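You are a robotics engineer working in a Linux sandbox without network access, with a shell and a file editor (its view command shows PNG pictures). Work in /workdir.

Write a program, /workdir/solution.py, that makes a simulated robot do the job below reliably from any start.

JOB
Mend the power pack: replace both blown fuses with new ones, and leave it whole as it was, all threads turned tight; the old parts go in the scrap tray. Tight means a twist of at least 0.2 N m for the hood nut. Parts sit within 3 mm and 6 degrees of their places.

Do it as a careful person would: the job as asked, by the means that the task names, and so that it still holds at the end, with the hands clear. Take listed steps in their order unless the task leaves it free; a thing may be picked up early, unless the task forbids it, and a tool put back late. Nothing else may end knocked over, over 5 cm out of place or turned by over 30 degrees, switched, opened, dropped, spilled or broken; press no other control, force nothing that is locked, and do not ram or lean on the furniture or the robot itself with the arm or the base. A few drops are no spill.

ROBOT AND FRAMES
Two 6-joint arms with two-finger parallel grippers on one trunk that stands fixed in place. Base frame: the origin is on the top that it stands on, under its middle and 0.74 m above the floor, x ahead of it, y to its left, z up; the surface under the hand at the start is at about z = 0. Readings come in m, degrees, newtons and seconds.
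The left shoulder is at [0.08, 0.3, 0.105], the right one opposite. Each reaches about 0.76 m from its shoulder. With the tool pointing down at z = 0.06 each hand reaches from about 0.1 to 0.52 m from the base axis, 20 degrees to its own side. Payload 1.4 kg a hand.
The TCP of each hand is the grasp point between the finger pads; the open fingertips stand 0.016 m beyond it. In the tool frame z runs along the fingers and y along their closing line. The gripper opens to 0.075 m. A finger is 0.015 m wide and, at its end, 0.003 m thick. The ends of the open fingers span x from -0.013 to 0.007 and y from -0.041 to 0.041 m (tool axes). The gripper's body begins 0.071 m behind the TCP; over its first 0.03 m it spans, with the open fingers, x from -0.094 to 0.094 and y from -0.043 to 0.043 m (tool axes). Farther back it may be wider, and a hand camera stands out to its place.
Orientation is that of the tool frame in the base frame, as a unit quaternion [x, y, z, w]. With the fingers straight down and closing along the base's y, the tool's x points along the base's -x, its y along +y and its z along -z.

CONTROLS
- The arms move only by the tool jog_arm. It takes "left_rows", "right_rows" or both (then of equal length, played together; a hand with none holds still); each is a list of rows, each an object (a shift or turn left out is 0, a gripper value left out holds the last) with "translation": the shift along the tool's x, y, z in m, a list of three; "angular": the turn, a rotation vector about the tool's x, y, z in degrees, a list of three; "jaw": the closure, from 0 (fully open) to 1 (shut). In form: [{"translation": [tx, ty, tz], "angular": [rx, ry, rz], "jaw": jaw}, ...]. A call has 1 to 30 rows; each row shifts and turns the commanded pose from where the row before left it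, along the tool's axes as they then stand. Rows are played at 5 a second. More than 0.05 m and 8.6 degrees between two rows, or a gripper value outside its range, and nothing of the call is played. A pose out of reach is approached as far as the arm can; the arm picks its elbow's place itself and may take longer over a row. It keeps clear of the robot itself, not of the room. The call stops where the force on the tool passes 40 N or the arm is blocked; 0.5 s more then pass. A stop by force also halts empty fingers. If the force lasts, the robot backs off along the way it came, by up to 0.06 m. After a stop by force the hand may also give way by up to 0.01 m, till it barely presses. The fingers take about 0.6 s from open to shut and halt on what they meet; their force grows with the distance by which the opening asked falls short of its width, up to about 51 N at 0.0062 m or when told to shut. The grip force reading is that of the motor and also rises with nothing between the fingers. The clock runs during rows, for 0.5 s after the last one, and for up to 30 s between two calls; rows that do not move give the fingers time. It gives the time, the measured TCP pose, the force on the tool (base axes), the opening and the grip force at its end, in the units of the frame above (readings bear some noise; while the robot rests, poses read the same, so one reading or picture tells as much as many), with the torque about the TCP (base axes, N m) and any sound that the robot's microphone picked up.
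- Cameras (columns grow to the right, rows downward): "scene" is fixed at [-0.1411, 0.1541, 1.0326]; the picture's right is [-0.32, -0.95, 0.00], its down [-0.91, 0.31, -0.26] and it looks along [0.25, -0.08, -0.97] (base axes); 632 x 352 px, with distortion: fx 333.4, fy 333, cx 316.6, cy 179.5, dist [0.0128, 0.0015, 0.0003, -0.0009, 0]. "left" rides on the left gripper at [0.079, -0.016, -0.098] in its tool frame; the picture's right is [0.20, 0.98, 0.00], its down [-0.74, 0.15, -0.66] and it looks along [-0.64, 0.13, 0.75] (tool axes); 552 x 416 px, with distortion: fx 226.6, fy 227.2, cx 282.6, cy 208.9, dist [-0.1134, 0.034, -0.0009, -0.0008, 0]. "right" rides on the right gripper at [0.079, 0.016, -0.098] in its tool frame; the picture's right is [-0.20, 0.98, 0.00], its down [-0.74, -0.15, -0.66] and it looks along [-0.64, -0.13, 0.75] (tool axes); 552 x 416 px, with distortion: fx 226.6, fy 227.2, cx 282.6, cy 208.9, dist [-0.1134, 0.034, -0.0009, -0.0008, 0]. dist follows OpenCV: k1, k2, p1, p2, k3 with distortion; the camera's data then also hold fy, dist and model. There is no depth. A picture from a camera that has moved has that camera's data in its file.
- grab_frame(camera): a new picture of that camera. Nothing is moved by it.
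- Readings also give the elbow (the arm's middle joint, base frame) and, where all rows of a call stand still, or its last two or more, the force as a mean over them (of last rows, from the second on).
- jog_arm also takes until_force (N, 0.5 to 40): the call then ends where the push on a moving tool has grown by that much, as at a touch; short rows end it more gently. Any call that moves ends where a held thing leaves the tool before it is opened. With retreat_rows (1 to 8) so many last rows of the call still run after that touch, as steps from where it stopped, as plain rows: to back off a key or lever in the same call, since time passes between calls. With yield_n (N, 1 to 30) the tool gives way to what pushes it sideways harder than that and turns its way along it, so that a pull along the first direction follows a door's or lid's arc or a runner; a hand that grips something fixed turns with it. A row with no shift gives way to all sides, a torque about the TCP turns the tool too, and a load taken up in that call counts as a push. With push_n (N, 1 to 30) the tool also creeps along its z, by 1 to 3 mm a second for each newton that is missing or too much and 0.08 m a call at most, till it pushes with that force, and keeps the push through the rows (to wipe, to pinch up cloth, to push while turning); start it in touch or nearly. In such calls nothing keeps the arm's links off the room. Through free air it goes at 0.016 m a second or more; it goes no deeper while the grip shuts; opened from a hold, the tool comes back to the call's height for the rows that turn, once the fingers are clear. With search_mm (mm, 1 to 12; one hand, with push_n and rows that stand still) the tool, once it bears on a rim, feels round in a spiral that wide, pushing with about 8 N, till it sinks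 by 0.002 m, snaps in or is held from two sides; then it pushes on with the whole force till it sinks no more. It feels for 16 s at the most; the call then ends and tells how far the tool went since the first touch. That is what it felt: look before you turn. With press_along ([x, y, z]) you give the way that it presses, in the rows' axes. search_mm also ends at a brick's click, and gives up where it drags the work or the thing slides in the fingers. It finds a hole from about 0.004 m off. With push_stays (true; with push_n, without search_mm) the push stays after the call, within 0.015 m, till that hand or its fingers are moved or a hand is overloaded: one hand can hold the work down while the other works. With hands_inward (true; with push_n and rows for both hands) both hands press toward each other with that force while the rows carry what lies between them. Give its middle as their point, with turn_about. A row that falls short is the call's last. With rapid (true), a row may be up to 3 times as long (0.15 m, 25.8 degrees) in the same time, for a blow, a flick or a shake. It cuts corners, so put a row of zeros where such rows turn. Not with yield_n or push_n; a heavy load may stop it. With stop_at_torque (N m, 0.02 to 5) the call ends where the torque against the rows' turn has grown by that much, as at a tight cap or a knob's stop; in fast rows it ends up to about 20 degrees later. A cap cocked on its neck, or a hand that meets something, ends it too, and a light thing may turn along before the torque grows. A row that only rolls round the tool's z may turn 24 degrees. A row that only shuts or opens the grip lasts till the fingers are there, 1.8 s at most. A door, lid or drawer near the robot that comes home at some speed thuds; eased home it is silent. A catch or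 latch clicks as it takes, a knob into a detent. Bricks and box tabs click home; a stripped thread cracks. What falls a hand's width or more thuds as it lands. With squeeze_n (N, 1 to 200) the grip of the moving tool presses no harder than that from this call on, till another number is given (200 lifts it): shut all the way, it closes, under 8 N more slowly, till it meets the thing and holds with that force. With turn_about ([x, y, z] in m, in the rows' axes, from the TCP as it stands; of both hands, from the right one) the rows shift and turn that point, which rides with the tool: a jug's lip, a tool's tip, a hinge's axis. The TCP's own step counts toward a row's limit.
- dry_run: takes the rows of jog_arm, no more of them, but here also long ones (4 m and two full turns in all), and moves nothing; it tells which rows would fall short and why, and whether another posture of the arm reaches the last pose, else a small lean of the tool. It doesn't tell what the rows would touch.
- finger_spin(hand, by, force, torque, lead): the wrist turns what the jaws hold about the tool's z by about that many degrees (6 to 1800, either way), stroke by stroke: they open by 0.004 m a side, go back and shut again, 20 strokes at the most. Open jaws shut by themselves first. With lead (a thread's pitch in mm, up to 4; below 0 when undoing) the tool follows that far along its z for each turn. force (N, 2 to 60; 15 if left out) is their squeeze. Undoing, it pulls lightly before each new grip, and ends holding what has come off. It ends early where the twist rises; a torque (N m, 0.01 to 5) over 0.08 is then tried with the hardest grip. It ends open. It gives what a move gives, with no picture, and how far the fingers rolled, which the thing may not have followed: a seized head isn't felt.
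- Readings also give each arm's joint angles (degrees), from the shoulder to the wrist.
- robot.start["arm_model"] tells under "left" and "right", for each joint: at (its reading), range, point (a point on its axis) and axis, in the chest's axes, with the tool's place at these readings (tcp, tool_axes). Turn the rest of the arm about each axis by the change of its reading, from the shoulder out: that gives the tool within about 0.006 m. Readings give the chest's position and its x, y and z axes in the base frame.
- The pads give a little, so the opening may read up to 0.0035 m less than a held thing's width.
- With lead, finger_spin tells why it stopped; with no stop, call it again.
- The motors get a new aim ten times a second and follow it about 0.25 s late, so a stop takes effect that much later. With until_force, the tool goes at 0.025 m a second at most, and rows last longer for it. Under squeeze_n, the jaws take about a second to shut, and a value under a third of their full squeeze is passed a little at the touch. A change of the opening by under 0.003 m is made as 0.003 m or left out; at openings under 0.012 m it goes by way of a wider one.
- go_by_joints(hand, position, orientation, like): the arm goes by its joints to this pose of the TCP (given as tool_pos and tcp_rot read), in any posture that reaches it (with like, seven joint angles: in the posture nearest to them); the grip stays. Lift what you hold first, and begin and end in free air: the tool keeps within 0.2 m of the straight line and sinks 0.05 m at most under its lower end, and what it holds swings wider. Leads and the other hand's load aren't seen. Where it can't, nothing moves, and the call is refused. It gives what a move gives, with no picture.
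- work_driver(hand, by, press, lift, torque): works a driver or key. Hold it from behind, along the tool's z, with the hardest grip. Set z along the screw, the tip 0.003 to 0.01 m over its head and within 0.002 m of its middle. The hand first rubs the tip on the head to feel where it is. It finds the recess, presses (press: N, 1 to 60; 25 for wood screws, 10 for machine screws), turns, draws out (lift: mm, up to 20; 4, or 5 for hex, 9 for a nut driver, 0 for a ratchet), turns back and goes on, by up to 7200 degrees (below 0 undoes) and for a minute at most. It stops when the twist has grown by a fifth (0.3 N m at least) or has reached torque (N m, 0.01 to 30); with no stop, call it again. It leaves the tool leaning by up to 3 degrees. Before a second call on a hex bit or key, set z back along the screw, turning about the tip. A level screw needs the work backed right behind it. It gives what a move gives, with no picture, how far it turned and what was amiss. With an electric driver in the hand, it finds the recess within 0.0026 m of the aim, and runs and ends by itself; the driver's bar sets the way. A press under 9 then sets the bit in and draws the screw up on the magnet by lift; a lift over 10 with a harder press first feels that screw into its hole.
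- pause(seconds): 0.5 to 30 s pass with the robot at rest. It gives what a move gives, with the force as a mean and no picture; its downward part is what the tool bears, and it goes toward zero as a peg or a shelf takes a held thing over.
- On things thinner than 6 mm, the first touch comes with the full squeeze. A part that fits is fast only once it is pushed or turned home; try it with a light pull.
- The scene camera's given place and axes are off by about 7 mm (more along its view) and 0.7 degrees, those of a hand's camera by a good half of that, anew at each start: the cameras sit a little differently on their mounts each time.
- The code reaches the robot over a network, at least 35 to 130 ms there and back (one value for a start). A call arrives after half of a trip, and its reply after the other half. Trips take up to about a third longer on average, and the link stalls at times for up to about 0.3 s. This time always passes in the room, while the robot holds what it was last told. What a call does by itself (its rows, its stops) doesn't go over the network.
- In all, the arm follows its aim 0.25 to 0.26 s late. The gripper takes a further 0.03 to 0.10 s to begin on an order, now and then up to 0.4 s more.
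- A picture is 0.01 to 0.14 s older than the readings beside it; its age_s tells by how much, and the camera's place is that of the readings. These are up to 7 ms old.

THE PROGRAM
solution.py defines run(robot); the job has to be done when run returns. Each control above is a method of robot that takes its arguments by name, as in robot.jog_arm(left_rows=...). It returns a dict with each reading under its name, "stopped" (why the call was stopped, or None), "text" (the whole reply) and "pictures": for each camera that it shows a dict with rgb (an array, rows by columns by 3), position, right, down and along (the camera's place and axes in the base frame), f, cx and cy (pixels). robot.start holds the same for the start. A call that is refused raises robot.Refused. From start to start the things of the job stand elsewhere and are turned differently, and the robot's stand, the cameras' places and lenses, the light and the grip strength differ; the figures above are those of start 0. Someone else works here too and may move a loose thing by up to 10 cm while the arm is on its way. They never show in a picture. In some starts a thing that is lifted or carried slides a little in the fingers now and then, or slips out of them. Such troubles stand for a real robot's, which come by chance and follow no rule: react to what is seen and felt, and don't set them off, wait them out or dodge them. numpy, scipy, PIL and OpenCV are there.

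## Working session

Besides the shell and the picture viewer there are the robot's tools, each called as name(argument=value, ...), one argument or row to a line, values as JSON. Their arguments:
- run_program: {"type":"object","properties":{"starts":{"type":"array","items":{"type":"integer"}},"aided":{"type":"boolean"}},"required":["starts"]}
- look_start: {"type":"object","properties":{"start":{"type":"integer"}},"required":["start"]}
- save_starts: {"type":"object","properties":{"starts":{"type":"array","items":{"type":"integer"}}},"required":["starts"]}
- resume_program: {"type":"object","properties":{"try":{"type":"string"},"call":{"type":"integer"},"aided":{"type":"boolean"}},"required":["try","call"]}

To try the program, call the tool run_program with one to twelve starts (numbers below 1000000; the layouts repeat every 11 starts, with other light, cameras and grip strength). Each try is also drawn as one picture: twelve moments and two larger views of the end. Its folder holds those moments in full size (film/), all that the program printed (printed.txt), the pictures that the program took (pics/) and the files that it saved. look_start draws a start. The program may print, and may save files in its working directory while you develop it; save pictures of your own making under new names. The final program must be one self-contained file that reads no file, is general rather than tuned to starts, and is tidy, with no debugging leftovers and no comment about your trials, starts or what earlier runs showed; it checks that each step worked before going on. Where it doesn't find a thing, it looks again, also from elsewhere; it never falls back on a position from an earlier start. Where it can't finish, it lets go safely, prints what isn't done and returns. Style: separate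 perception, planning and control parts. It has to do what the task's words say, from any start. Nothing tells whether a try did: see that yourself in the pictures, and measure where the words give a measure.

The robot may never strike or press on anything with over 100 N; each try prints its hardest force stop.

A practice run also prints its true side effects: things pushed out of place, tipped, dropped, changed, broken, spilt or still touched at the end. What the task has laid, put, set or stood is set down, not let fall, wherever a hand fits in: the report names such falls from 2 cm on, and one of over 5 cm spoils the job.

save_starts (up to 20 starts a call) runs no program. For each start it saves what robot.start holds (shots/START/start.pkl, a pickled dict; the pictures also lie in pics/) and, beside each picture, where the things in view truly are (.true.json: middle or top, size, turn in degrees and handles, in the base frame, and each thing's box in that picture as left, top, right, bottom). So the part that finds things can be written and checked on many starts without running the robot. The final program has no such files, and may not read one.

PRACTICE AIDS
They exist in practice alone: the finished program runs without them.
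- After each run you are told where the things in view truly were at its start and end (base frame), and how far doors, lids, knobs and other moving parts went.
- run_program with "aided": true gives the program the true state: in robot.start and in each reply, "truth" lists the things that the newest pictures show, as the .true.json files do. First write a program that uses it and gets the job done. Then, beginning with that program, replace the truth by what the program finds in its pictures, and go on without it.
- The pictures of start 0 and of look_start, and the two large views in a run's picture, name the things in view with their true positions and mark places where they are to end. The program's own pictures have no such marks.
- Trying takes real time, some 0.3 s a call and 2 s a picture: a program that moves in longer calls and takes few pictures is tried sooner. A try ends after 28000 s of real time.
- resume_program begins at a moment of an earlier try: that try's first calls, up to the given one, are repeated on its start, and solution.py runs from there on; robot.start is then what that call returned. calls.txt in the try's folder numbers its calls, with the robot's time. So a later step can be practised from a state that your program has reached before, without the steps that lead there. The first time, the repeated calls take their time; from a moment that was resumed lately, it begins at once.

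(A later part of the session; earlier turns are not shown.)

View /workdir/tmp/a.png

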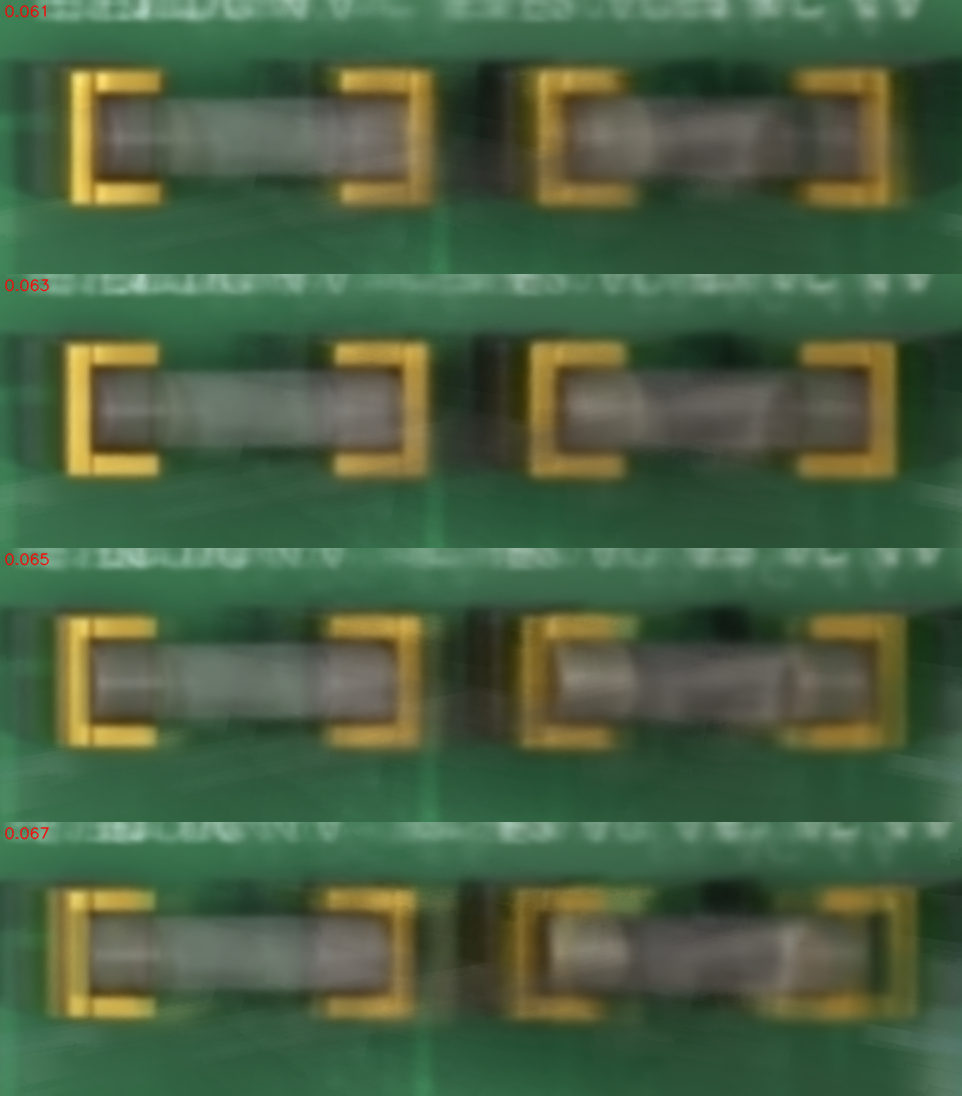

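```bash
cd /workdir/src; wc -l *.py; cat p1_geometry.py
```

```text
     6 build.py
   113 dev_wrap.py
  1945 main.py
    16 p0_head.py
   240 p1_geometry.py
   624 p2_perception.py
   272 p3_planning.py
   328 p4_control.py
   465 p5_job.py
    78 x_job.py
    64 x_survey.py
     9 x_t.py
  4160 total
# ======================================================================================
# Geometry: frames, the arms' kinematics and the shapes of the things
# ======================================================================================

X, Y, Z = np.eye(3)
FINGERS_DOWN = np.diag([-1.0, 1.0, -1.0])
HALF_TURN = np.diag([-1.0, -1.0, 1.0, 1.0])
inverse = np.linalg.inv


def turn(vector):
    """The rotation for a rotation vector in degrees."""
    return cv2.Rodrigues(np.radians(np.asarray(vector, float)))[0]


def turn_between(start, end):
    """The rotation vector (base axes) that turns one pose into another."""
    return Rotation.from_matrix(end[:3, :3] @ start[:3, :3].T).as_rotvec(degrees=True)


def frame(position=(0, 0, 0), rotation=np.eye(3)):
    pose = np.eye(4)
    pose[:3, :3], pose[:3, 3] = rotation, position
    return pose


def level(position, yaw=0.0):
    return frame(position, turn(yaw * Z))


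def levelled(pose, height=0.0):
    """The pose with its tilt taken out, at this height."""
    return level((*pose[:2, 3], height), yaw_of(pose))


def pointing_down(position, yaw):
    """A tool pose; at yaw 0 the hand's camera is on the side toward -x."""
    return frame(position, turn(yaw * Z) @ FINGERS_DOWN)


def shifted(pose, by):
    return frame(pose[:3, 3] + by, pose[:3, :3])


def turned(pose, vector):
    """The pose turned about its own origin by a rotation vector in base axes."""
    return frame(pose[:3, 3], turn(vector) @ pose[:3, :3])


def apply(pose, points):
    return np.asarray(points, float) @ pose[:3, :3].T + pose[:3, 3]


def yaw_of(pose):
    return np.degrees(np.arctan2(pose[1, 0], pose[0, 0]))


def tilt_of(pose):
    return np.degrees(np.arccos(np.clip(pose[2, 2], -1, 1)))


def apart(a, b):
    """The horizontal distance between two poses."""
    return np.linalg.norm(a[:2, 3] - b[:2, 3])


def wrapped(degrees, period=360):
    return (degrees + period / 2) % period - period / 2


def aligned(pose, like):
    """The pose, or the same turned half round, whichever is more like another."""
    return pose if pose[:2, 0] @ like[:2, 0] >= 0 else pose @ HALF_TURN


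def unit(vectors):
    return vectors / np.maximum(np.linalg.norm(vectors, axis=-1, keepdims=True), 1e-12)


def heading(degrees):
    return turn(degrees * Z) @ X


def lattice(low, high, step):
    """Points that fill a box, at most a step apart."""
    counts = np.ceil(np.subtract(high, low) / step - 1e-6).astype(int) + 1
    return np.array(list(itertools.product(*(np.linspace(*axis) for axis in zip(low, high, counts)))))


def straight_line(start, end, step, turn_step=7.0):
    """Evenly spaced poses from just after start up to end."""
    shift, rotation = end[:3, 3] - start[:3, 3], turn_between(start, end)
    count = int(np.ceil(max(np.linalg.norm(shift) / step, np.linalg.norm(rotation) / turn_step, 1)))
    return [turned(shifted(start, shift * t), rotation * t) for t in np.arange(1, count + 1) / count]


class Kinematics:
    """One arm. Its true joint angles are the motors' readings plus `offsets`."""

    LIMITS = np.array([[-148, 173], [-88, 118], [2, 175], [-88, 88], [2, 178], [-118, 118]], float)
    UPPER_ARM, FOREARM, WRIST, TOOL = 0.264, (0.245, 0, 0.06), 0.074, np.array([0.044, 0, 0.1663])

    def __init__(self, side):
        self.sign = 1 if side == "left" else -1
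        self.base = np.array([0.06, 0.3 * self.sign, 0.105])
        self.offsets = np.zeros(6)

    def skeleton(self, q):
        """The shoulder, the elbow, the wrist's frame (x pointing outward) and the tool's pose."""
        plane = turn(-self.sign * q[0] * Z)
        shoulder = self.base + plane @ (0.02 * X)
        elbow = shoulder + plane @ turn(q[1] * Y) @ (self.UPPER_ARM * Z)
        pitched = plane @ turn((q[1] + q[2] + q[3] - 180) * Y)
        wrist = elbow + plane @ turn((q[1] + q[2] - 90) * Y) @ self.FOREARM - pitched @ (self.WRIST * Z)
        rotation = pitched @ turn(self.sign * (q[4] - 90) * X) @ turn(self.sign * q[5] * Z) @ FINGERS_DOWN
        return shoulder, elbow, frame(wrist, pitched), frame(wrist + rotation @ self.TOOL, rotation)

    def forward(self, q):
        return self.skeleton(q)[3]

    def joints(self, pose):
        """The joint angles for a pose; where it is too far, those of the stretched arm, off limits."""
        wrist = pose[:3, 3] - pose[:3, :3] @ self.TOOL - self.base
        bearing = np.degrees(np.arctan2(wrist[1], wrist[0]))
        hand = turn(-bearing * Z) @ pose[:3, :3] @ FINGERS_DOWN
        pitch = np.arctan2(hand[0, 2], hand[2, 2])
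        roll = -np.arcsin(np.clip(hand[1, 2], -1, 1))
        spin = np.arctan2(hand[1, 0], hand[1, 1])
        out = np.hypot(wrist[0], wrist[1]) - 0.02 + self.WRIST * np.sin(pitch)
        up = wrist[2] + self.WRIST * np.cos(pitch)
        upper, fore = self.UPPER_ARM, np.linalg.norm(self.FOREARM)
        cosine = (out ** 2 + up ** 2 - upper ** 2 - fore ** 2) / (2 * upper * fore)
        if abs(cosine) > 0.98:
            return np.full(6, 999.0)
        bend = np.arccos(cosine)
        shoulder = np.arctan2(out, up) - np.arctan2(fore * np.sin(bend), upper + fore * cosine)
        elbow = bend + np.arctan2(self.FOREARM[2], self.FOREARM[0])
        return np.degrees([-self.sign * np.radians(bearing), shoulder, elbow, pitch + np.pi - shoulder - elbow,
                           self.sign * roll + np.pi / 2, self.sign * spin])

    def true_pose(self, read):
        return self.forward(self.joints(read) + self.offsets)

    def read_pose(self, true):
        return self.forward(self.joints(true) - self.offsets)

    def slack(self, true):
        """How far the nearest joint is from its limit with the tool at this pose."""
        q = self.joints(true) - self.offsets
        return min((q - self.LIMITS[:, 0]).min(), (self.LIMITS[:, 1] - q).min())

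    def bearing(self, pose):
        return np.degrees(np.arctan2(pose[1, 3] - self.base[1], pose[0, 3] - self.base[0]))

    def polar(self, radius, bearing, height):
        return np.append((self.base + radius * heading(bearing))[:2], height)


# The pack's frame lies on the table under its middle, with x along it and y toward its back.
# The hood's frame has the same origin while the hood is on.
PACK_HALF = np.array([0.09, 0.06])
DECK, HOOD_TOP, HANDLE_TOP, STUD_TOP = 0.046, 0.09, 0.118, 0.101
BOARD_HALF = np.array([0.082, 0.052])
STUDS = [np.array([x, 0, STUD_TOP]) for x in (-0.072, 0.072)]
HOLDERS = [np.array([x, -0.028, 0.0615]) for x in (-0.029, 0.029)]  # the middles of seated fuses
SLOT_PITCH, SLOT_WIDTH, SLOT_SPAN, SLOTS = 0.008, 0.00236, (0.024, 0.050), 13
NUT_RADIUS, NUT_HEIGHT, THREAD_PITCH = 0.013, 0.014, 0.001
NUT_SEATED, NUT_FREE = HOOD_TOP + NUT_HEIGHT / 2, 0.103  # the heights of its middle at the two ends of the thread
FUSE_RADIUS, FUSE_LENGTH = 0.005, 0.038
TRAY_HALF, TRAY_FLOOR, TRAY_RIM = np.array([0.065, 0.05]), 0.004, 0.022
REST_HALF, REST_BASE, REST_TOP = np.array([0.03, 0.045]), 0.01, 0.022
CRADLES = [np.array([x, y, 0]) for x in (-0.015, 0.015) for y in (-0.024, 0.024)]  # on the fuse rest
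LEAFLET_WIDTH, LEAFLET_LEAN, LEAFLET_LENGTH = 0.42, 33.0, 0.32
HANDLE_WIDTH = 0.015
HEIGHT_AT_REST = {"hood": -DECK, "nut": NUT_HEIGHT / 2, "new fuse": FUSE_RADIUS, "blown fuse": FUSE_RADIUS}  # of the origin
FINGERTIP = 0.0156  # beyond the TCP


def cylinder(radius, *heights):
    """Points on level circles about the z axis."""
    return np.array([radius * heading(angle) + height * Z for height in heights for angle in range(0, 360, 12)])


FUSE_SHAPE = [cylinder(FUSE_RADIUS, -FUSE_LENGTH / 2, FUSE_LENGTH / 2)[:, ::-1]]
TRAY_SHAPE = [np.vstack([corner + cylinder(0.008, 0, TRAY_RIM) for corner in lattice((*0.008 - TRAY_HALF, 0), (*TRAY_HALF - 0.008, 0), 1)])]
SHAPES = {"nut": [cylinder(0.0127, NUT_HEIGHT / 2), cylinder(0.003, NUT_HEIGHT / 2)], "tray": TRAY_SHAPE,
          "stud": [cylinder(0.003, HOOD_TOP - STUD_TOP, 0)], "new fuse": FUSE_SHAPE, "blown fuse": FUSE_SHAPE}


def finger_outline(z, opening):
    """The corners of the cross-section of the finger on the +y side, at this tool z."""
    far = max(-0.005 - 0.92 * (FINGERTIP - z), -0.051)
    thickness = np.interp(z, [-0.05, -0.014, FINGERTIP], [0.0238, 0.00855, 0.0025])
    inner = opening / 2
    return np.array([[0.0067, inner, z], [0.0067, inner + thickness, z],
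                     [far, inner + max(thickness / 2, 0.0025), z], [far, inner, z]])


def hand_parts(opening):
    """The hand as convex parts, each given by its corners in the tool frame."""
    heights = (FINGERTIP, -0.014, -0.035, -0.05, -0.065)
    fingers = [np.vstack([finger_outline(a, opening), finger_outline(b, opening)]) * [1, side, 1]
               for side in (1, -1) for a, b in zip(heights, heights[1:])]
    half = max(0.045, opening / 2 + 0.024)
    return fingers + [np.array(list(itertools.product((-0.094, 0.008), (-half, half), (-0.053, -0.14))))]


def box(pose, low, high):
    """An obstacle between two corners of a frame, as (inverse pose of its middle, half size)."""
    low, high = np.asarray(low, float), np.asarray(high, float)
    return inverse(pose @ frame((low + high) / 2)), (high - low) / 2


def block(pose, half, bottom, top):
    return box(pose, (-half[0], -half[1], bottom), (half[0], half[1], top))


def corners_of(obstacle):
    to_box, half = obstacle
    return apply(inverse(to_box), lattice(-half, half, 1.0))


def boxes_of(thing):
    if thing.kind == "hood":
        return [block(thing.pose, PACK_HALF, DECK, HOOD_TOP), block(thing.pose, (0.032, 0.008), HOOD_TOP, HANDLE_TOP)]
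    if thing.kind == "nut":
        return [block(thing.pose, (NUT_RADIUS, NUT_RADIUS), -NUT_HEIGHT / 2, NUT_HEIGHT / 2)]
    return [block(thing.pose, (FUSE_LENGTH / 2, FUSE_RADIUS), -FUSE_RADIUS, FUSE_RADIUS)]


def distance_to(points, obstacles):
    """Each point's distance from the nearest obstacle; below zero inside one."""
    beyond = np.array([np.abs(apply(to_box, points)) - half for to_box, half in obstacles])
    return (np.linalg.norm(np.maximum(beyond, 0), axis=-1) + np.minimum(beyond.max(-1), 0)).min(0)


TRUNK = [((0, 0, -0.05), (0, 0, 0.03), 0.05), ((0, 0, 0), (0, 0, 0.075), 0.035), ((0, 0, 0.09), (-0.14, 0, 0.5), 0.018),
         ((0.06, 0.3, 0), (0.06, 0.3, 0.1), 0.04), ((0.06, -0.3, 0), (0.06, -0.3, 0.1), 0.04)]  # rods: ends and radius
```

```bash
cd /workdir/src; sed -n 1,420p p2_perception.py
```

```text
# ======================================================================================
# Perception: from pictures to poses
# ======================================================================================

def stated_camera_pose(picture):
    axes = np.stack([picture["right"], picture["down"], picture["along"]], 1)
    return frame(picture["position"], Rotation.from_matrix(axes).as_matrix())


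class View:
    """A picture and the pose of its camera. `blocked` marks where something known hides the view."""

    def __init__(self, picture, pose, tint=1.0):
        self.rgb = np.minimum(picture["rgb"] / tint, 255).astype(np.float32)
        self.pose = pose
        self.lens = np.array([[picture["f"], 0, picture["cx"]], [0, picture["fy"], picture["cy"]], [0, 0, 1]])
        self.distortion = np.asarray(picture["dist"], float)
        self.blocked = np.zeros(self.rgb.shape[:2], np.uint8)

    @property
    def eye(self):
        return self.pose[:3, 3]

    def block(self, parts):
        for corners in parts:
            between = (corners[:, None] + corners[None]).reshape(-1, 3) / 2
            cv2.fillConvexPoly(self.blocked, cv2.convexHull(np.clip(self.project(between), -2e3, 2e3).astype(np.int32)), 1)
        self.blocked = cv2.dilate(self.blocked, np.ones((3, 3), np.uint8))

    def behind(self, parts):
        """A copy of the view that has these convex parts blocked as well."""
        view = copy.copy(self)
        view.blocked = self.blocked.copy()
        view.block(parts)
        return view

    def project(self, points):
        seen = (points - self.eye) @ self.pose[:3, :3]
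        x, y = (np.clip(seen[..., i] / np.maximum(seen[..., 2], 1e-4), -4, 4) for i in (0, 1))
        k1, k2, p1, p2, k3 = self.distortion
        r2 = x * x + y * y
        gain = 1 + r2 * (k1 + r2 * (k2 + r2 * k3))
        bent = np.stack([x * gain + 2 * p1 * x * y + p2 * (r2 + 2 * x * x),
                         y * gain + p1 * (r2 + 2 * y * y) + 2 * p2 * x * y], -1)
        return bent * np.diag(self.lens)[:2] + self.lens[:2, 2]

    def at_height(self, point, height):
        """Where the line of sight through a point is at this height."""
        return self.eye + (point - self.eye) * (height - self.eye[2]) / (point[2] - self.eye[2])

    def sees(self, pixels):
        return sample(self.blocked, pixels, outside=1) == 0

    def smooth(self, sigma=0.5):
        return cv2.GaussianBlur(self.rgb, (0, 0), sigma)


def sample(image, pixels, outside=np.nan):
    return map_coordinates(image, [pixels[..., 1], pixels[..., 0]], order=1, cval=outside, output=float)


class Plan:
    """A level grid of cells over a rectangle, on which views are laid out as seen from above."""

    def __init__(self, low, high, height, step):
        self.step = step
        xs, ys = (np.arange(a, b + step / 2, step) for a, b in zip(low[:2], high[:2]))
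        self.points = np.stack([*np.meshgrid(xs, ys), np.full((len(ys), len(xs)), height)], -1)

    @classmethod
    def around(cls, point, radius, step):
        return cls(point - radius, point + radius, point[2], step)

    def lay_out(self, view):
        """The view's colour at each cell, and whether the cell is seen at all."""
        pixels = view.project(self.points).astype(np.float32)
        rgb = cv2.remap(view.rgb, pixels, None, cv2.INTER_LINEAR, borderMode=cv2.BORDER_REPLICATE)
        hidden = cv2.remap(view.blocked, pixels, None, cv2.INTER_NEAREST, borderValue=1)
        return rgb, hidden == 0

    def match(self, evidence, inside, arounds, radius, yaws=(0,), scales=(1.0,)):
        """Places for a shape, the best first: where the evidence inside it exceeds that in each area around it.

        `inside` and the `arounds` tell for points (x, y) of the shape's frame whether they count.
        Yields the score, the pose and the scale."""
        reach = int(radius / self.step)
        across, along = np.mgrid[-reach:reach + 1, -reach:reach + 1][::-1] * self.step
        evidence = evidence.astype(np.float32)
        variants = list(itertools.product(yaws, scales))
        best, chosen = np.full(evidence.shape, -np.inf, np.float32), np.zeros(evidence.shape, np.uint8)
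        for index, (yaw, scale) in enumerate(variants):
            cos, sin, _ = heading(yaw) / scale
            x, y = across * cos + along * sin, along * cos - across * sin
            inner = inside(x, y)
            kernels = (inner / inner.sum() - outer / outer.sum() for outer in (around(x, y) & ~inner for around in arounds))
            scores = np.min([cv2.filter2D(evidence, -1, kernel.astype(np.float32), borderType=cv2.BORDER_CONSTANT)
                             for kernel in kernels], 0)
            chosen[scores > best] = index
            best = np.maximum(best, scores)
        while True:
            cell = np.unravel_index(best.argmax(), best.shape)
            yaw, scale = variants[chosen[cell]]
            yield best[cell], level(self.points[cell], yaw), scale
            cv2.circle(best, (int(cell[1]), int(cell[0])), reach // 2, -1e9, -1)


def rectangle(half_x, half_y, at_x=0.0, at_y=0.0):
    return lambda x, y: (np.abs(x - at_x) < half_x) & (np.abs(y - at_y) < half_y)


def ring(inner, outer):
    return lambda x, y: (np.hypot(x, y) >= inner) & (np.hypot(x, y) < outer)


def ramp(values, low, high):
    return np.clip((values - low) / (high - low), 0, 1)


# ---- fitting a model's edges to a picture --------------------------------------------

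def edge(start, end, count, darker):
    """Samples of a straight edge: each a point, the edge's direction and the way to its darker side."""
    start, end = np.asarray(start, float), np.asarray(end, float)
    return np.array([[start + (end - start) * (i + 0.5) / count, unit(end - start), darker] for i in range(count)])


def project_edges(view, edges, pose):
    """The edge samples in the picture, with normals that point to the darker side."""
    pixels = view.project(apply(pose, edges[:, 0]))
    along, darker = (view.project(apply(pose, edges[:, 0] + 1e-4 * edges[:, i])) - pixels for i in (1, 2))
    normals = unit(along)[:, ::-1] * [-1, 1]
    return pixels, normals * np.sign((darker * normals).sum(1))[:, None]


def trace(image, pixels, normals, reach):
    """Where a grey image falls, or a colour image changes, most steeply along each normal, and by how much a pixel."""
    offsets = np.arange(-reach - 1, reach + 1.01, 0.25)
    lines = pixels[:, None] + offsets[None, :, None] * normals[:, None]
    values = np.array([sample(channel, lines) for channel in np.atleast_3d(image).transpose(2, 0, 1)])
    falls, offsets = np.nan_to_num(values[..., :-4] - values[..., 4:]), offsets[2:-2]
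    falls = falls[0] if image.ndim == 2 else np.linalg.norm(falls, axis=0)
    rows, peak = np.arange(len(pixels)), falls[:, 1:-1].argmax(1) + 1
    height = falls[rows, peak]
    near = np.clip(peak[:, None] + np.arange(-4, 5), 0, len(offsets) - 1)
    weights = np.maximum(falls[rows[:, None], near] - 0.4 * height[:, None], 0)
    shift = (weights * offsets[near]).sum(1) / np.maximum(weights.sum(1), 1e-9)
    is_peak = (height >= falls[rows, peak - 1]) & (height >= falls[rows, peak + 1])
    return pixels + normals * shift[:, None], height * is_peak


def fit_edges(view, image, edges, guess, freedom, reaches, contrast, pivot=None, keep=None):
    """The pose near the guess at which the model's edges lie on the image's.

    `freedom` is how far the guess may be off along and about its own axes, turning about the pivot.
    Returns the pose and, for each edge sample, how many pixels from its place it was found."""
    centre = guess if pivot is None else frame(pivot, guess[:3, :3])
    freedom = np.asarray(freedom, float)

    def posed(change):
        return centre @ frame(*(lambda c: (c[:3], turn(c[3:])))(change * freedom)) @ inverse(centre) @ guess

    change = np.zeros(6)
    for reach in reaches:
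        pixels, normals = project_edges(view, edges, posed(change))
        found, strength = trace(image, pixels, normals, reach)
        used = (strength > contrast) & view.sees(found)
        if keep is not None:
            used &= keep(found, normals)

        def misses(trial):
            return ((view.project(apply(posed(trial), edges[:, 0])) - found) * normals).sum(1)

        change = least_squares(lambda trial: np.append(misses(trial)[used], 0.3 * trial), change,
                               loss="cauchy", f_scale=0.15 * reach + 0.1, max_nfev=20).x
    return posed(change), np.where(used, np.abs(misses(change)), np.inf)


def hues(rgb):
    """Two channels that shade doesn't change, and the brightness."""
    red, green, blue = np.log(np.moveaxis(rgb, -1, 0) + 10)
    return np.stack([(red - blue) / 2, green - (red + blue) / 2, 0.3 * green], -1)


def edge_image(view, kind):
    """The channels in which a thing's outline shows best."""
    rgb = view.smooth()
    if kind == "nut":
        return (rgb[..., :1] - rgb[..., 2:]) / 200
    return rgb / 200 if kind == "blown fuse" else hues(rgb)  # a blown fuse's dark sides mirror the ground's hue


def outline(view, corners, pose):
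    """Edge samples around a convex shape, as the view sees it at this pose."""
    pixels = view.project(apply(pose, corners))
    hull = cv2.convexHull(pixels.astype(np.float32), returnPoints=False).ravel()
    return np.concatenate([edge(corners[a], corners[b], 1 + int(np.linalg.norm(pixels[a] - pixels[b]) / 2), corners.mean(0) - corners[a])
                           for a, b in zip(hull, np.roll(hull, 1))])


def fit_shape(view, kind, guess, freedom, reaches=(4, 3, 2, 1.5)):
    """The pose at which a thing fills its outline, and the share of the visible outline that bears it out."""
    edges = np.concatenate([outline(view, corners, guess) for corners in SHAPES[kind]])
    pose, misses = fit_edges(view, edge_image(view, kind), edges, guess, freedom, reaches, 0.025)
    visible = view.sees(view.project(apply(pose, edges[:, 0])))
    return pose, (misses < 0.8).sum() / max(visible.sum(), 0.5 * len(edges))


def best_fit(view, kind, guess, freedom, along=X, spread=(0, 0.003, -0.003, 0.006, -0.006)):
    """The best of the fits that begin at several points along one of the thing's axes."""
    return max((fit_shape(view, kind, guess @ frame(by * along), freedom) for by in spread), key=lambda fit: fit[1])


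# ---- the hand's own camera -----------------------------------------------------------

def finger_edges(opening, camera_y):
    """The fingers' outline as the hand's camera sees it."""
    lines = [((5.8, 0.5, 15.6), (6.4, 1.8, 15.6), 2, -Z), ((6.5, 3.3, 12.7), (6.4, 6.8, -6.8), 8, -Y),
             ((6.6, 10.8, -19.4), (6.4, 22.5, -47.1), 14, -Y), ((-9.6, -0.2, 10), (-48.7, 2.3, -32.5), 14, Y)]
    edges = []
    for side in (1, -1):
        mirror, jaw = np.array([1, side, 1]), side * opening / 2 * Y
        inner_face_shows = side * camera_y - opening / 2 < -0.012
        edges += [edge(mirror * start / 1e3 + jaw, mirror * end / 1e3 + jaw, count, mirror * darker)
                  for start, end, count, darker in lines[:4 if inner_face_shows else 3]]
    return np.concatenate(edges)


def calibrate_mount(picture, opening, stated):
    """The camera's pose in the tool frame, from where the fingers are in its picture."""
    view = View(picture, stated)
    image = view.smooth(0.6).max(2)
    edges = finger_edges(opening, stated[1, 3])
    _, normals = project_edges(view, edges, np.eye(4))
    shifts = lattice((-0.009, -0.009, -0.018), (0.009, 0.009, 0.018), (0.001, 0.001, 0.002)) @ stated[:3, :3].T
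    pixels = view.project(edges[None, :, 0] + shifts[:, None])
    outside, inside = (np.log(sample(image, pixels + side * 2.5 * normals, 0) + 40) for side in (-1, 1))
    guess = frame(shifts[np.clip(outside - inside, -0.3, 0.3).mean(1).argmax()])
    fingers, _ = fit_edges(view, image, edges, guess, [0.003] * 3 + [0.15] * 3, (4, 2, 2), 4, pivot=view.eye)
    return inverse(fingers) @ stated


def camera_tint(picture, opening, mount):
    """The camera's colour cast, from how the grey hand looks in its picture."""
    view = View(picture, mount)
    view.block(hand_parts(opening))
    hand = view.rgb[cv2.erode(view.blocked, np.ones((15, 15), np.uint8)) > 0]
    low, high = np.percentile(hand.sum(1), (20, 85))
    grey = hand[(hand.sum(1) > low) & (hand.sum(1) < high)].mean(0)
    return grey / grey.max()


# ---- the pack ------------------------------------------------------------------------

def slot_edges():
    near, far = SLOT_SPAN
    edges = []
    for x, side in itertools.product((np.arange(SLOTS) - SLOTS // 2) * SLOT_PITCH, (1, -1)):
        for flank in (1, -1):
            at = x + flank * SLOT_WIDTH / 2
            edges.append(edge((at, side * (near + 0.002), HOOD_TOP), (at, side * (far - 0.002), HOOD_TOP), 5, -flank * X))
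        for y, inward in ((side * near, side * Y), (side * far, -side * Y)):
            edges.append(edge((x - 0.001, y, HOOD_TOP), (x + 0.001, y, HOOD_TOP), 1, inward))
    return np.concatenate(edges)


def on_slots(x, y):
    in_row = (np.abs(x) < SLOTS * SLOT_PITCH / 2) & (np.abs(np.abs(y) - np.mean(SLOT_SPAN)) < np.ptp(SLOT_SPAN) / 2)
    return in_row & (np.abs((x + SLOT_PITCH / 2) % SLOT_PITCH - SLOT_PITCH / 2) < 0.0015)


def find_hood(view, guess, radius=0.03, turns=8):
    """The hood's pose by its two rows of slots, within this far and this many degrees of the guess."""
    plan = Plan.around(apply(guess, HOOD_TOP * Z), radius + 0.075, 0.0007)
    rgb, seen = plan.lay_out(view)
    blue = rgb[..., 2]
    filled = cv2.morphologyEx(blue, cv2.MORPH_CLOSE, cv2.getStructuringElement(cv2.MORPH_ELLIPSE, (9, 9)))
    grooves = np.clip((filled - blue) / (filled + 10), 0, 0.3) * seen
    yaws = yaw_of(guess) + np.arange(-turns, turns + 0.1, 2)
    _, top, scale = next(plan.match(grooves, on_slots, [rectangle(0.06, 0.056)], 0.09, yaws, np.arange(0.88, 1.13, 0.02)))
    top[:3, 3] = view.eye + (top[:3, 3] - view.eye) / scale
    image, edges = np.log(view.smooth()[..., 2] + 10), slot_edges()
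    pose, misses = fit_edges(view, image, edges, top @ frame(-HOOD_TOP * Z), [0.02] * 3 + [5] * 3,
                             (3, 3, 3, 2, 2, 1.5, 1.5), 0.08, pivot=top[:3, 3])
    visible = view.sees(view.project(apply(pose, edges[:, 0])))
    return pose if (misses < 0.5).sum() > max(70, 0.55 * visible.sum()) else None


def greenness(rgb):
    return (rgb[..., 1] - np.maximum(rgb[..., 0], rgb[..., 2])) / (rgb[..., 1] + 10)


def boardness(rgb):
    return ramp(greenness(rgb), 0.1, 0.25)


def find_board(view, guess):
    """The open pack's pose by the edge between its green board and its pale rim."""
    a, b = BOARD_HALF
    edges = np.concatenate([edge((-a + 0.003, side * b, DECK), (a - 0.003, side * b, DECK), 50, -side * Y) for side in (1, -1)]
                           + [edge((side * a, 0.003 - b, DECK), (side * a, b - 0.003, DECK), 34, -side * X) for side in (1, -1)])
    rgb = view.smooth()
    green = greenness(rgb)
    pose, misses = fit_edges(view, rgb.mean(2), edges, guess, [0.003] * 3 + [0.6] * 3, (7, 5, 3, 2, 2), 12, pivot=view.eye,
                             keep=lambda pixels, normals: sample(green, pixels + 3.5 * normals, 0) > 0.12)
    return pose if (misses[:100] < 0.5).sum() >= 20 and (misses[100:] < 0.5).sum() >= 12 else None


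def calibrate_joints(sightings, pack):
    """Sets the arms' joint offsets so that all sightings agree on one level pack; returns its pose.

    A sighting is an arm's kinematics, its tool's pose as read and the tool's true pose in the pack's frame."""
    arms = list(dict.fromkeys(kinematics for kinematics, _, _ in sightings))
    usual = np.tile([1.0, 1.0, 1.0, 2.0, 2.0, 2.0], len(arms))

    def misses(unknowns):
        placed = level((*unknowns[:2], 0), unknowns[2])
        for kinematics, offsets in zip(arms, unknowns[3:].reshape(-1, 6)):
            kinematics.offsets = offsets
        errors = [unknowns[3:] / usual]
        for kinematics, read, on_pack in sightings:
            believed, seen = kinematics.true_pose(read), placed @ on_pack
            errors += [(believed[:3, 3] - seen[:3, 3]) / 0.001, turn_between(seen, believed) / 0.35]
        return np.concatenate(errors)

    start = np.concatenate([pack[:2, 3], [yaw_of(pack)], np.zeros(len(usual))])
    best = least_squares(misses, start, x_scale=[0.01, 0.01, 1, *usual], loss="soft_l1").x
    misses(best)
    return level((*best[:2], 0), best[2])


# ---- the table -----------------------------------------------------------------------

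def brassiness(rgb):
    red, green, blue = np.moveaxis(rgb, -1, 0) + 10
    return ramp((green - blue) / green, 0.3, 0.45) * (red > 0.95 * green) * (red < 1.7 * green)


def redness(rgb):
    red, green, blue = np.moveaxis(rgb, -1, 0) + 10
    return ramp((red - green) / red, 0.1, 0.3) * ramp(blue / green, 0.72, 0.82)


def woodenness(rgb):
    red, green, blue = np.moveaxis(rgb, -1, 0) + 10
    return ramp((red - green) / red, 0.05, 0.12) * ramp((green - blue) / green, 0.12, 0.2)


def blueness(rgb):
    red, _, blue = np.moveaxis(rgb, -1, 0) + 10
    return ramp((blue - red) / blue, 0.1, 0.25)


def tableness(rgb):
    """How much a colour is that of the blue mat or of the green table top."""
    red, green, blue = np.moveaxis(rgb, -1, 0) + 10
    return np.maximum(blueness(rgb), ramp(1 - (red + blue) / (2 * green), 0.04, 0.1))


class TableMap:
    """The table as seen from above: for each cell the median colour of all views that show it."""

    def __init__(self, views):
        self.plan = Plan((-0.2, -0.6), (0.5, 0.6), 0.0, 0.003)
        layers = np.ma.array([np.ma.array(rgb, mask=np.dstack([~seen] * 3)) for rgb, seen in map(self.plan.lay_out, views)])
        self.rgb = np.ma.median(layers, axis=0).filled(0)
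        bare = cv2.medianBlur((tableness(self.rgb) > 0.5).astype(np.uint8), 9)
        self.bare_within = cv2.distanceTransform(np.pad(bare, 1), cv2.DIST_L2, 5)[1:-1, 1:-1] * self.plan.step

    def bare_around(self, points):
        """How far the table is bare around each point."""
        return sample(self.bare_within, (points - self.plan.points[0, 0])[..., :2] / self.plan.step, outside=0)

    def find_leaflet(self):
        """By the white margin along its foot."""
        white = (1 - tableness(self.rgb)) * ramp(self.rgb.min(2), 70, 120) - tableness(self.rgb)
        half = LEAFLET_WIDTH / 2
        score, pose, _ = next(self.plan.match(
            white, rectangle(half, 0.006, 0, 0.006), [lambda x, y: rectangle(half + 0.02, 0.016, 0, -0.004)(x, y)], 0.24, range(-150, -29, 2)))
        return pose if score > 0.8 else None


def find_slab(view, evidence, half, height, near, radius, blur=0.0):
    """The score and the pose (on the table) of the best rectangle of this colour and size in a view."""
    plan = Plan.around(np.append(near[:2], height), radius + half.max(), 0.002)
    rgb, seen = plan.lay_out(view)

    def border(x, y):
        return rectangle(*half + blur + 0.01)(x, y) & ~rectangle(*half + blur)(x, y)

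    score, pose, _ = next(plan.match((2 * evidence(rgb) - 1) * seen, rectangle(*half), [border], 0.115, range(0, 180, 3)))
    return score / 2, shifted(pose, -height * Z)


def find_tray(view):
    """The certainty and the pose of the scrap tray."""
    score, guess = find_slab(view, redness, TRAY_HALF, TRAY_RIM * 0.7, view.eye, 0.22, blur=0.005)
    pose, share = fit_shape(view, "tray", guess, ON_THE_LEVEL, reaches=(12, 8, 5, 3, 2)) if score > 0.4 else (guess, 0.0)
    return score * (1 + share) / 2, pose


# ---- small things --------------------------------------------------------------------

ON_THE_LEVEL = (0.004, 0.004, 0, 0, 0, 10)  # how a thing is free to move in a fit
SURE = 0.42  # the certainty from which a sighting of a nut or a fuse counts


def greyness(rgb):
    return 1 - ramp(np.ptp(rgb, axis=-1) / (rgb.max(-1) + 25), 0.15, 0.3)


def spot_nuts(view, centre, radius):
    """Likely nuts at the centre's height, as (score, pose)."""
    plan = Plan.around(centre, radius + NUT_RADIUS, 0.0015)
    rgb, seen = plan.lay_out(view)
    places = plan.match(brassiness(rgb) * seen, ring(0.005, NUT_RADIUS), [ring(0.018, 0.026)], 0.04)
    return [place[:2] for place in itertools.takewhile(lambda place: place[0] > 0.4, places)]


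def spot_fuses(view, centre, radius, new):
    """Likely fuses at the centre's height, as (score, pose). A new one is paler than its ground, a blown one darker."""
```

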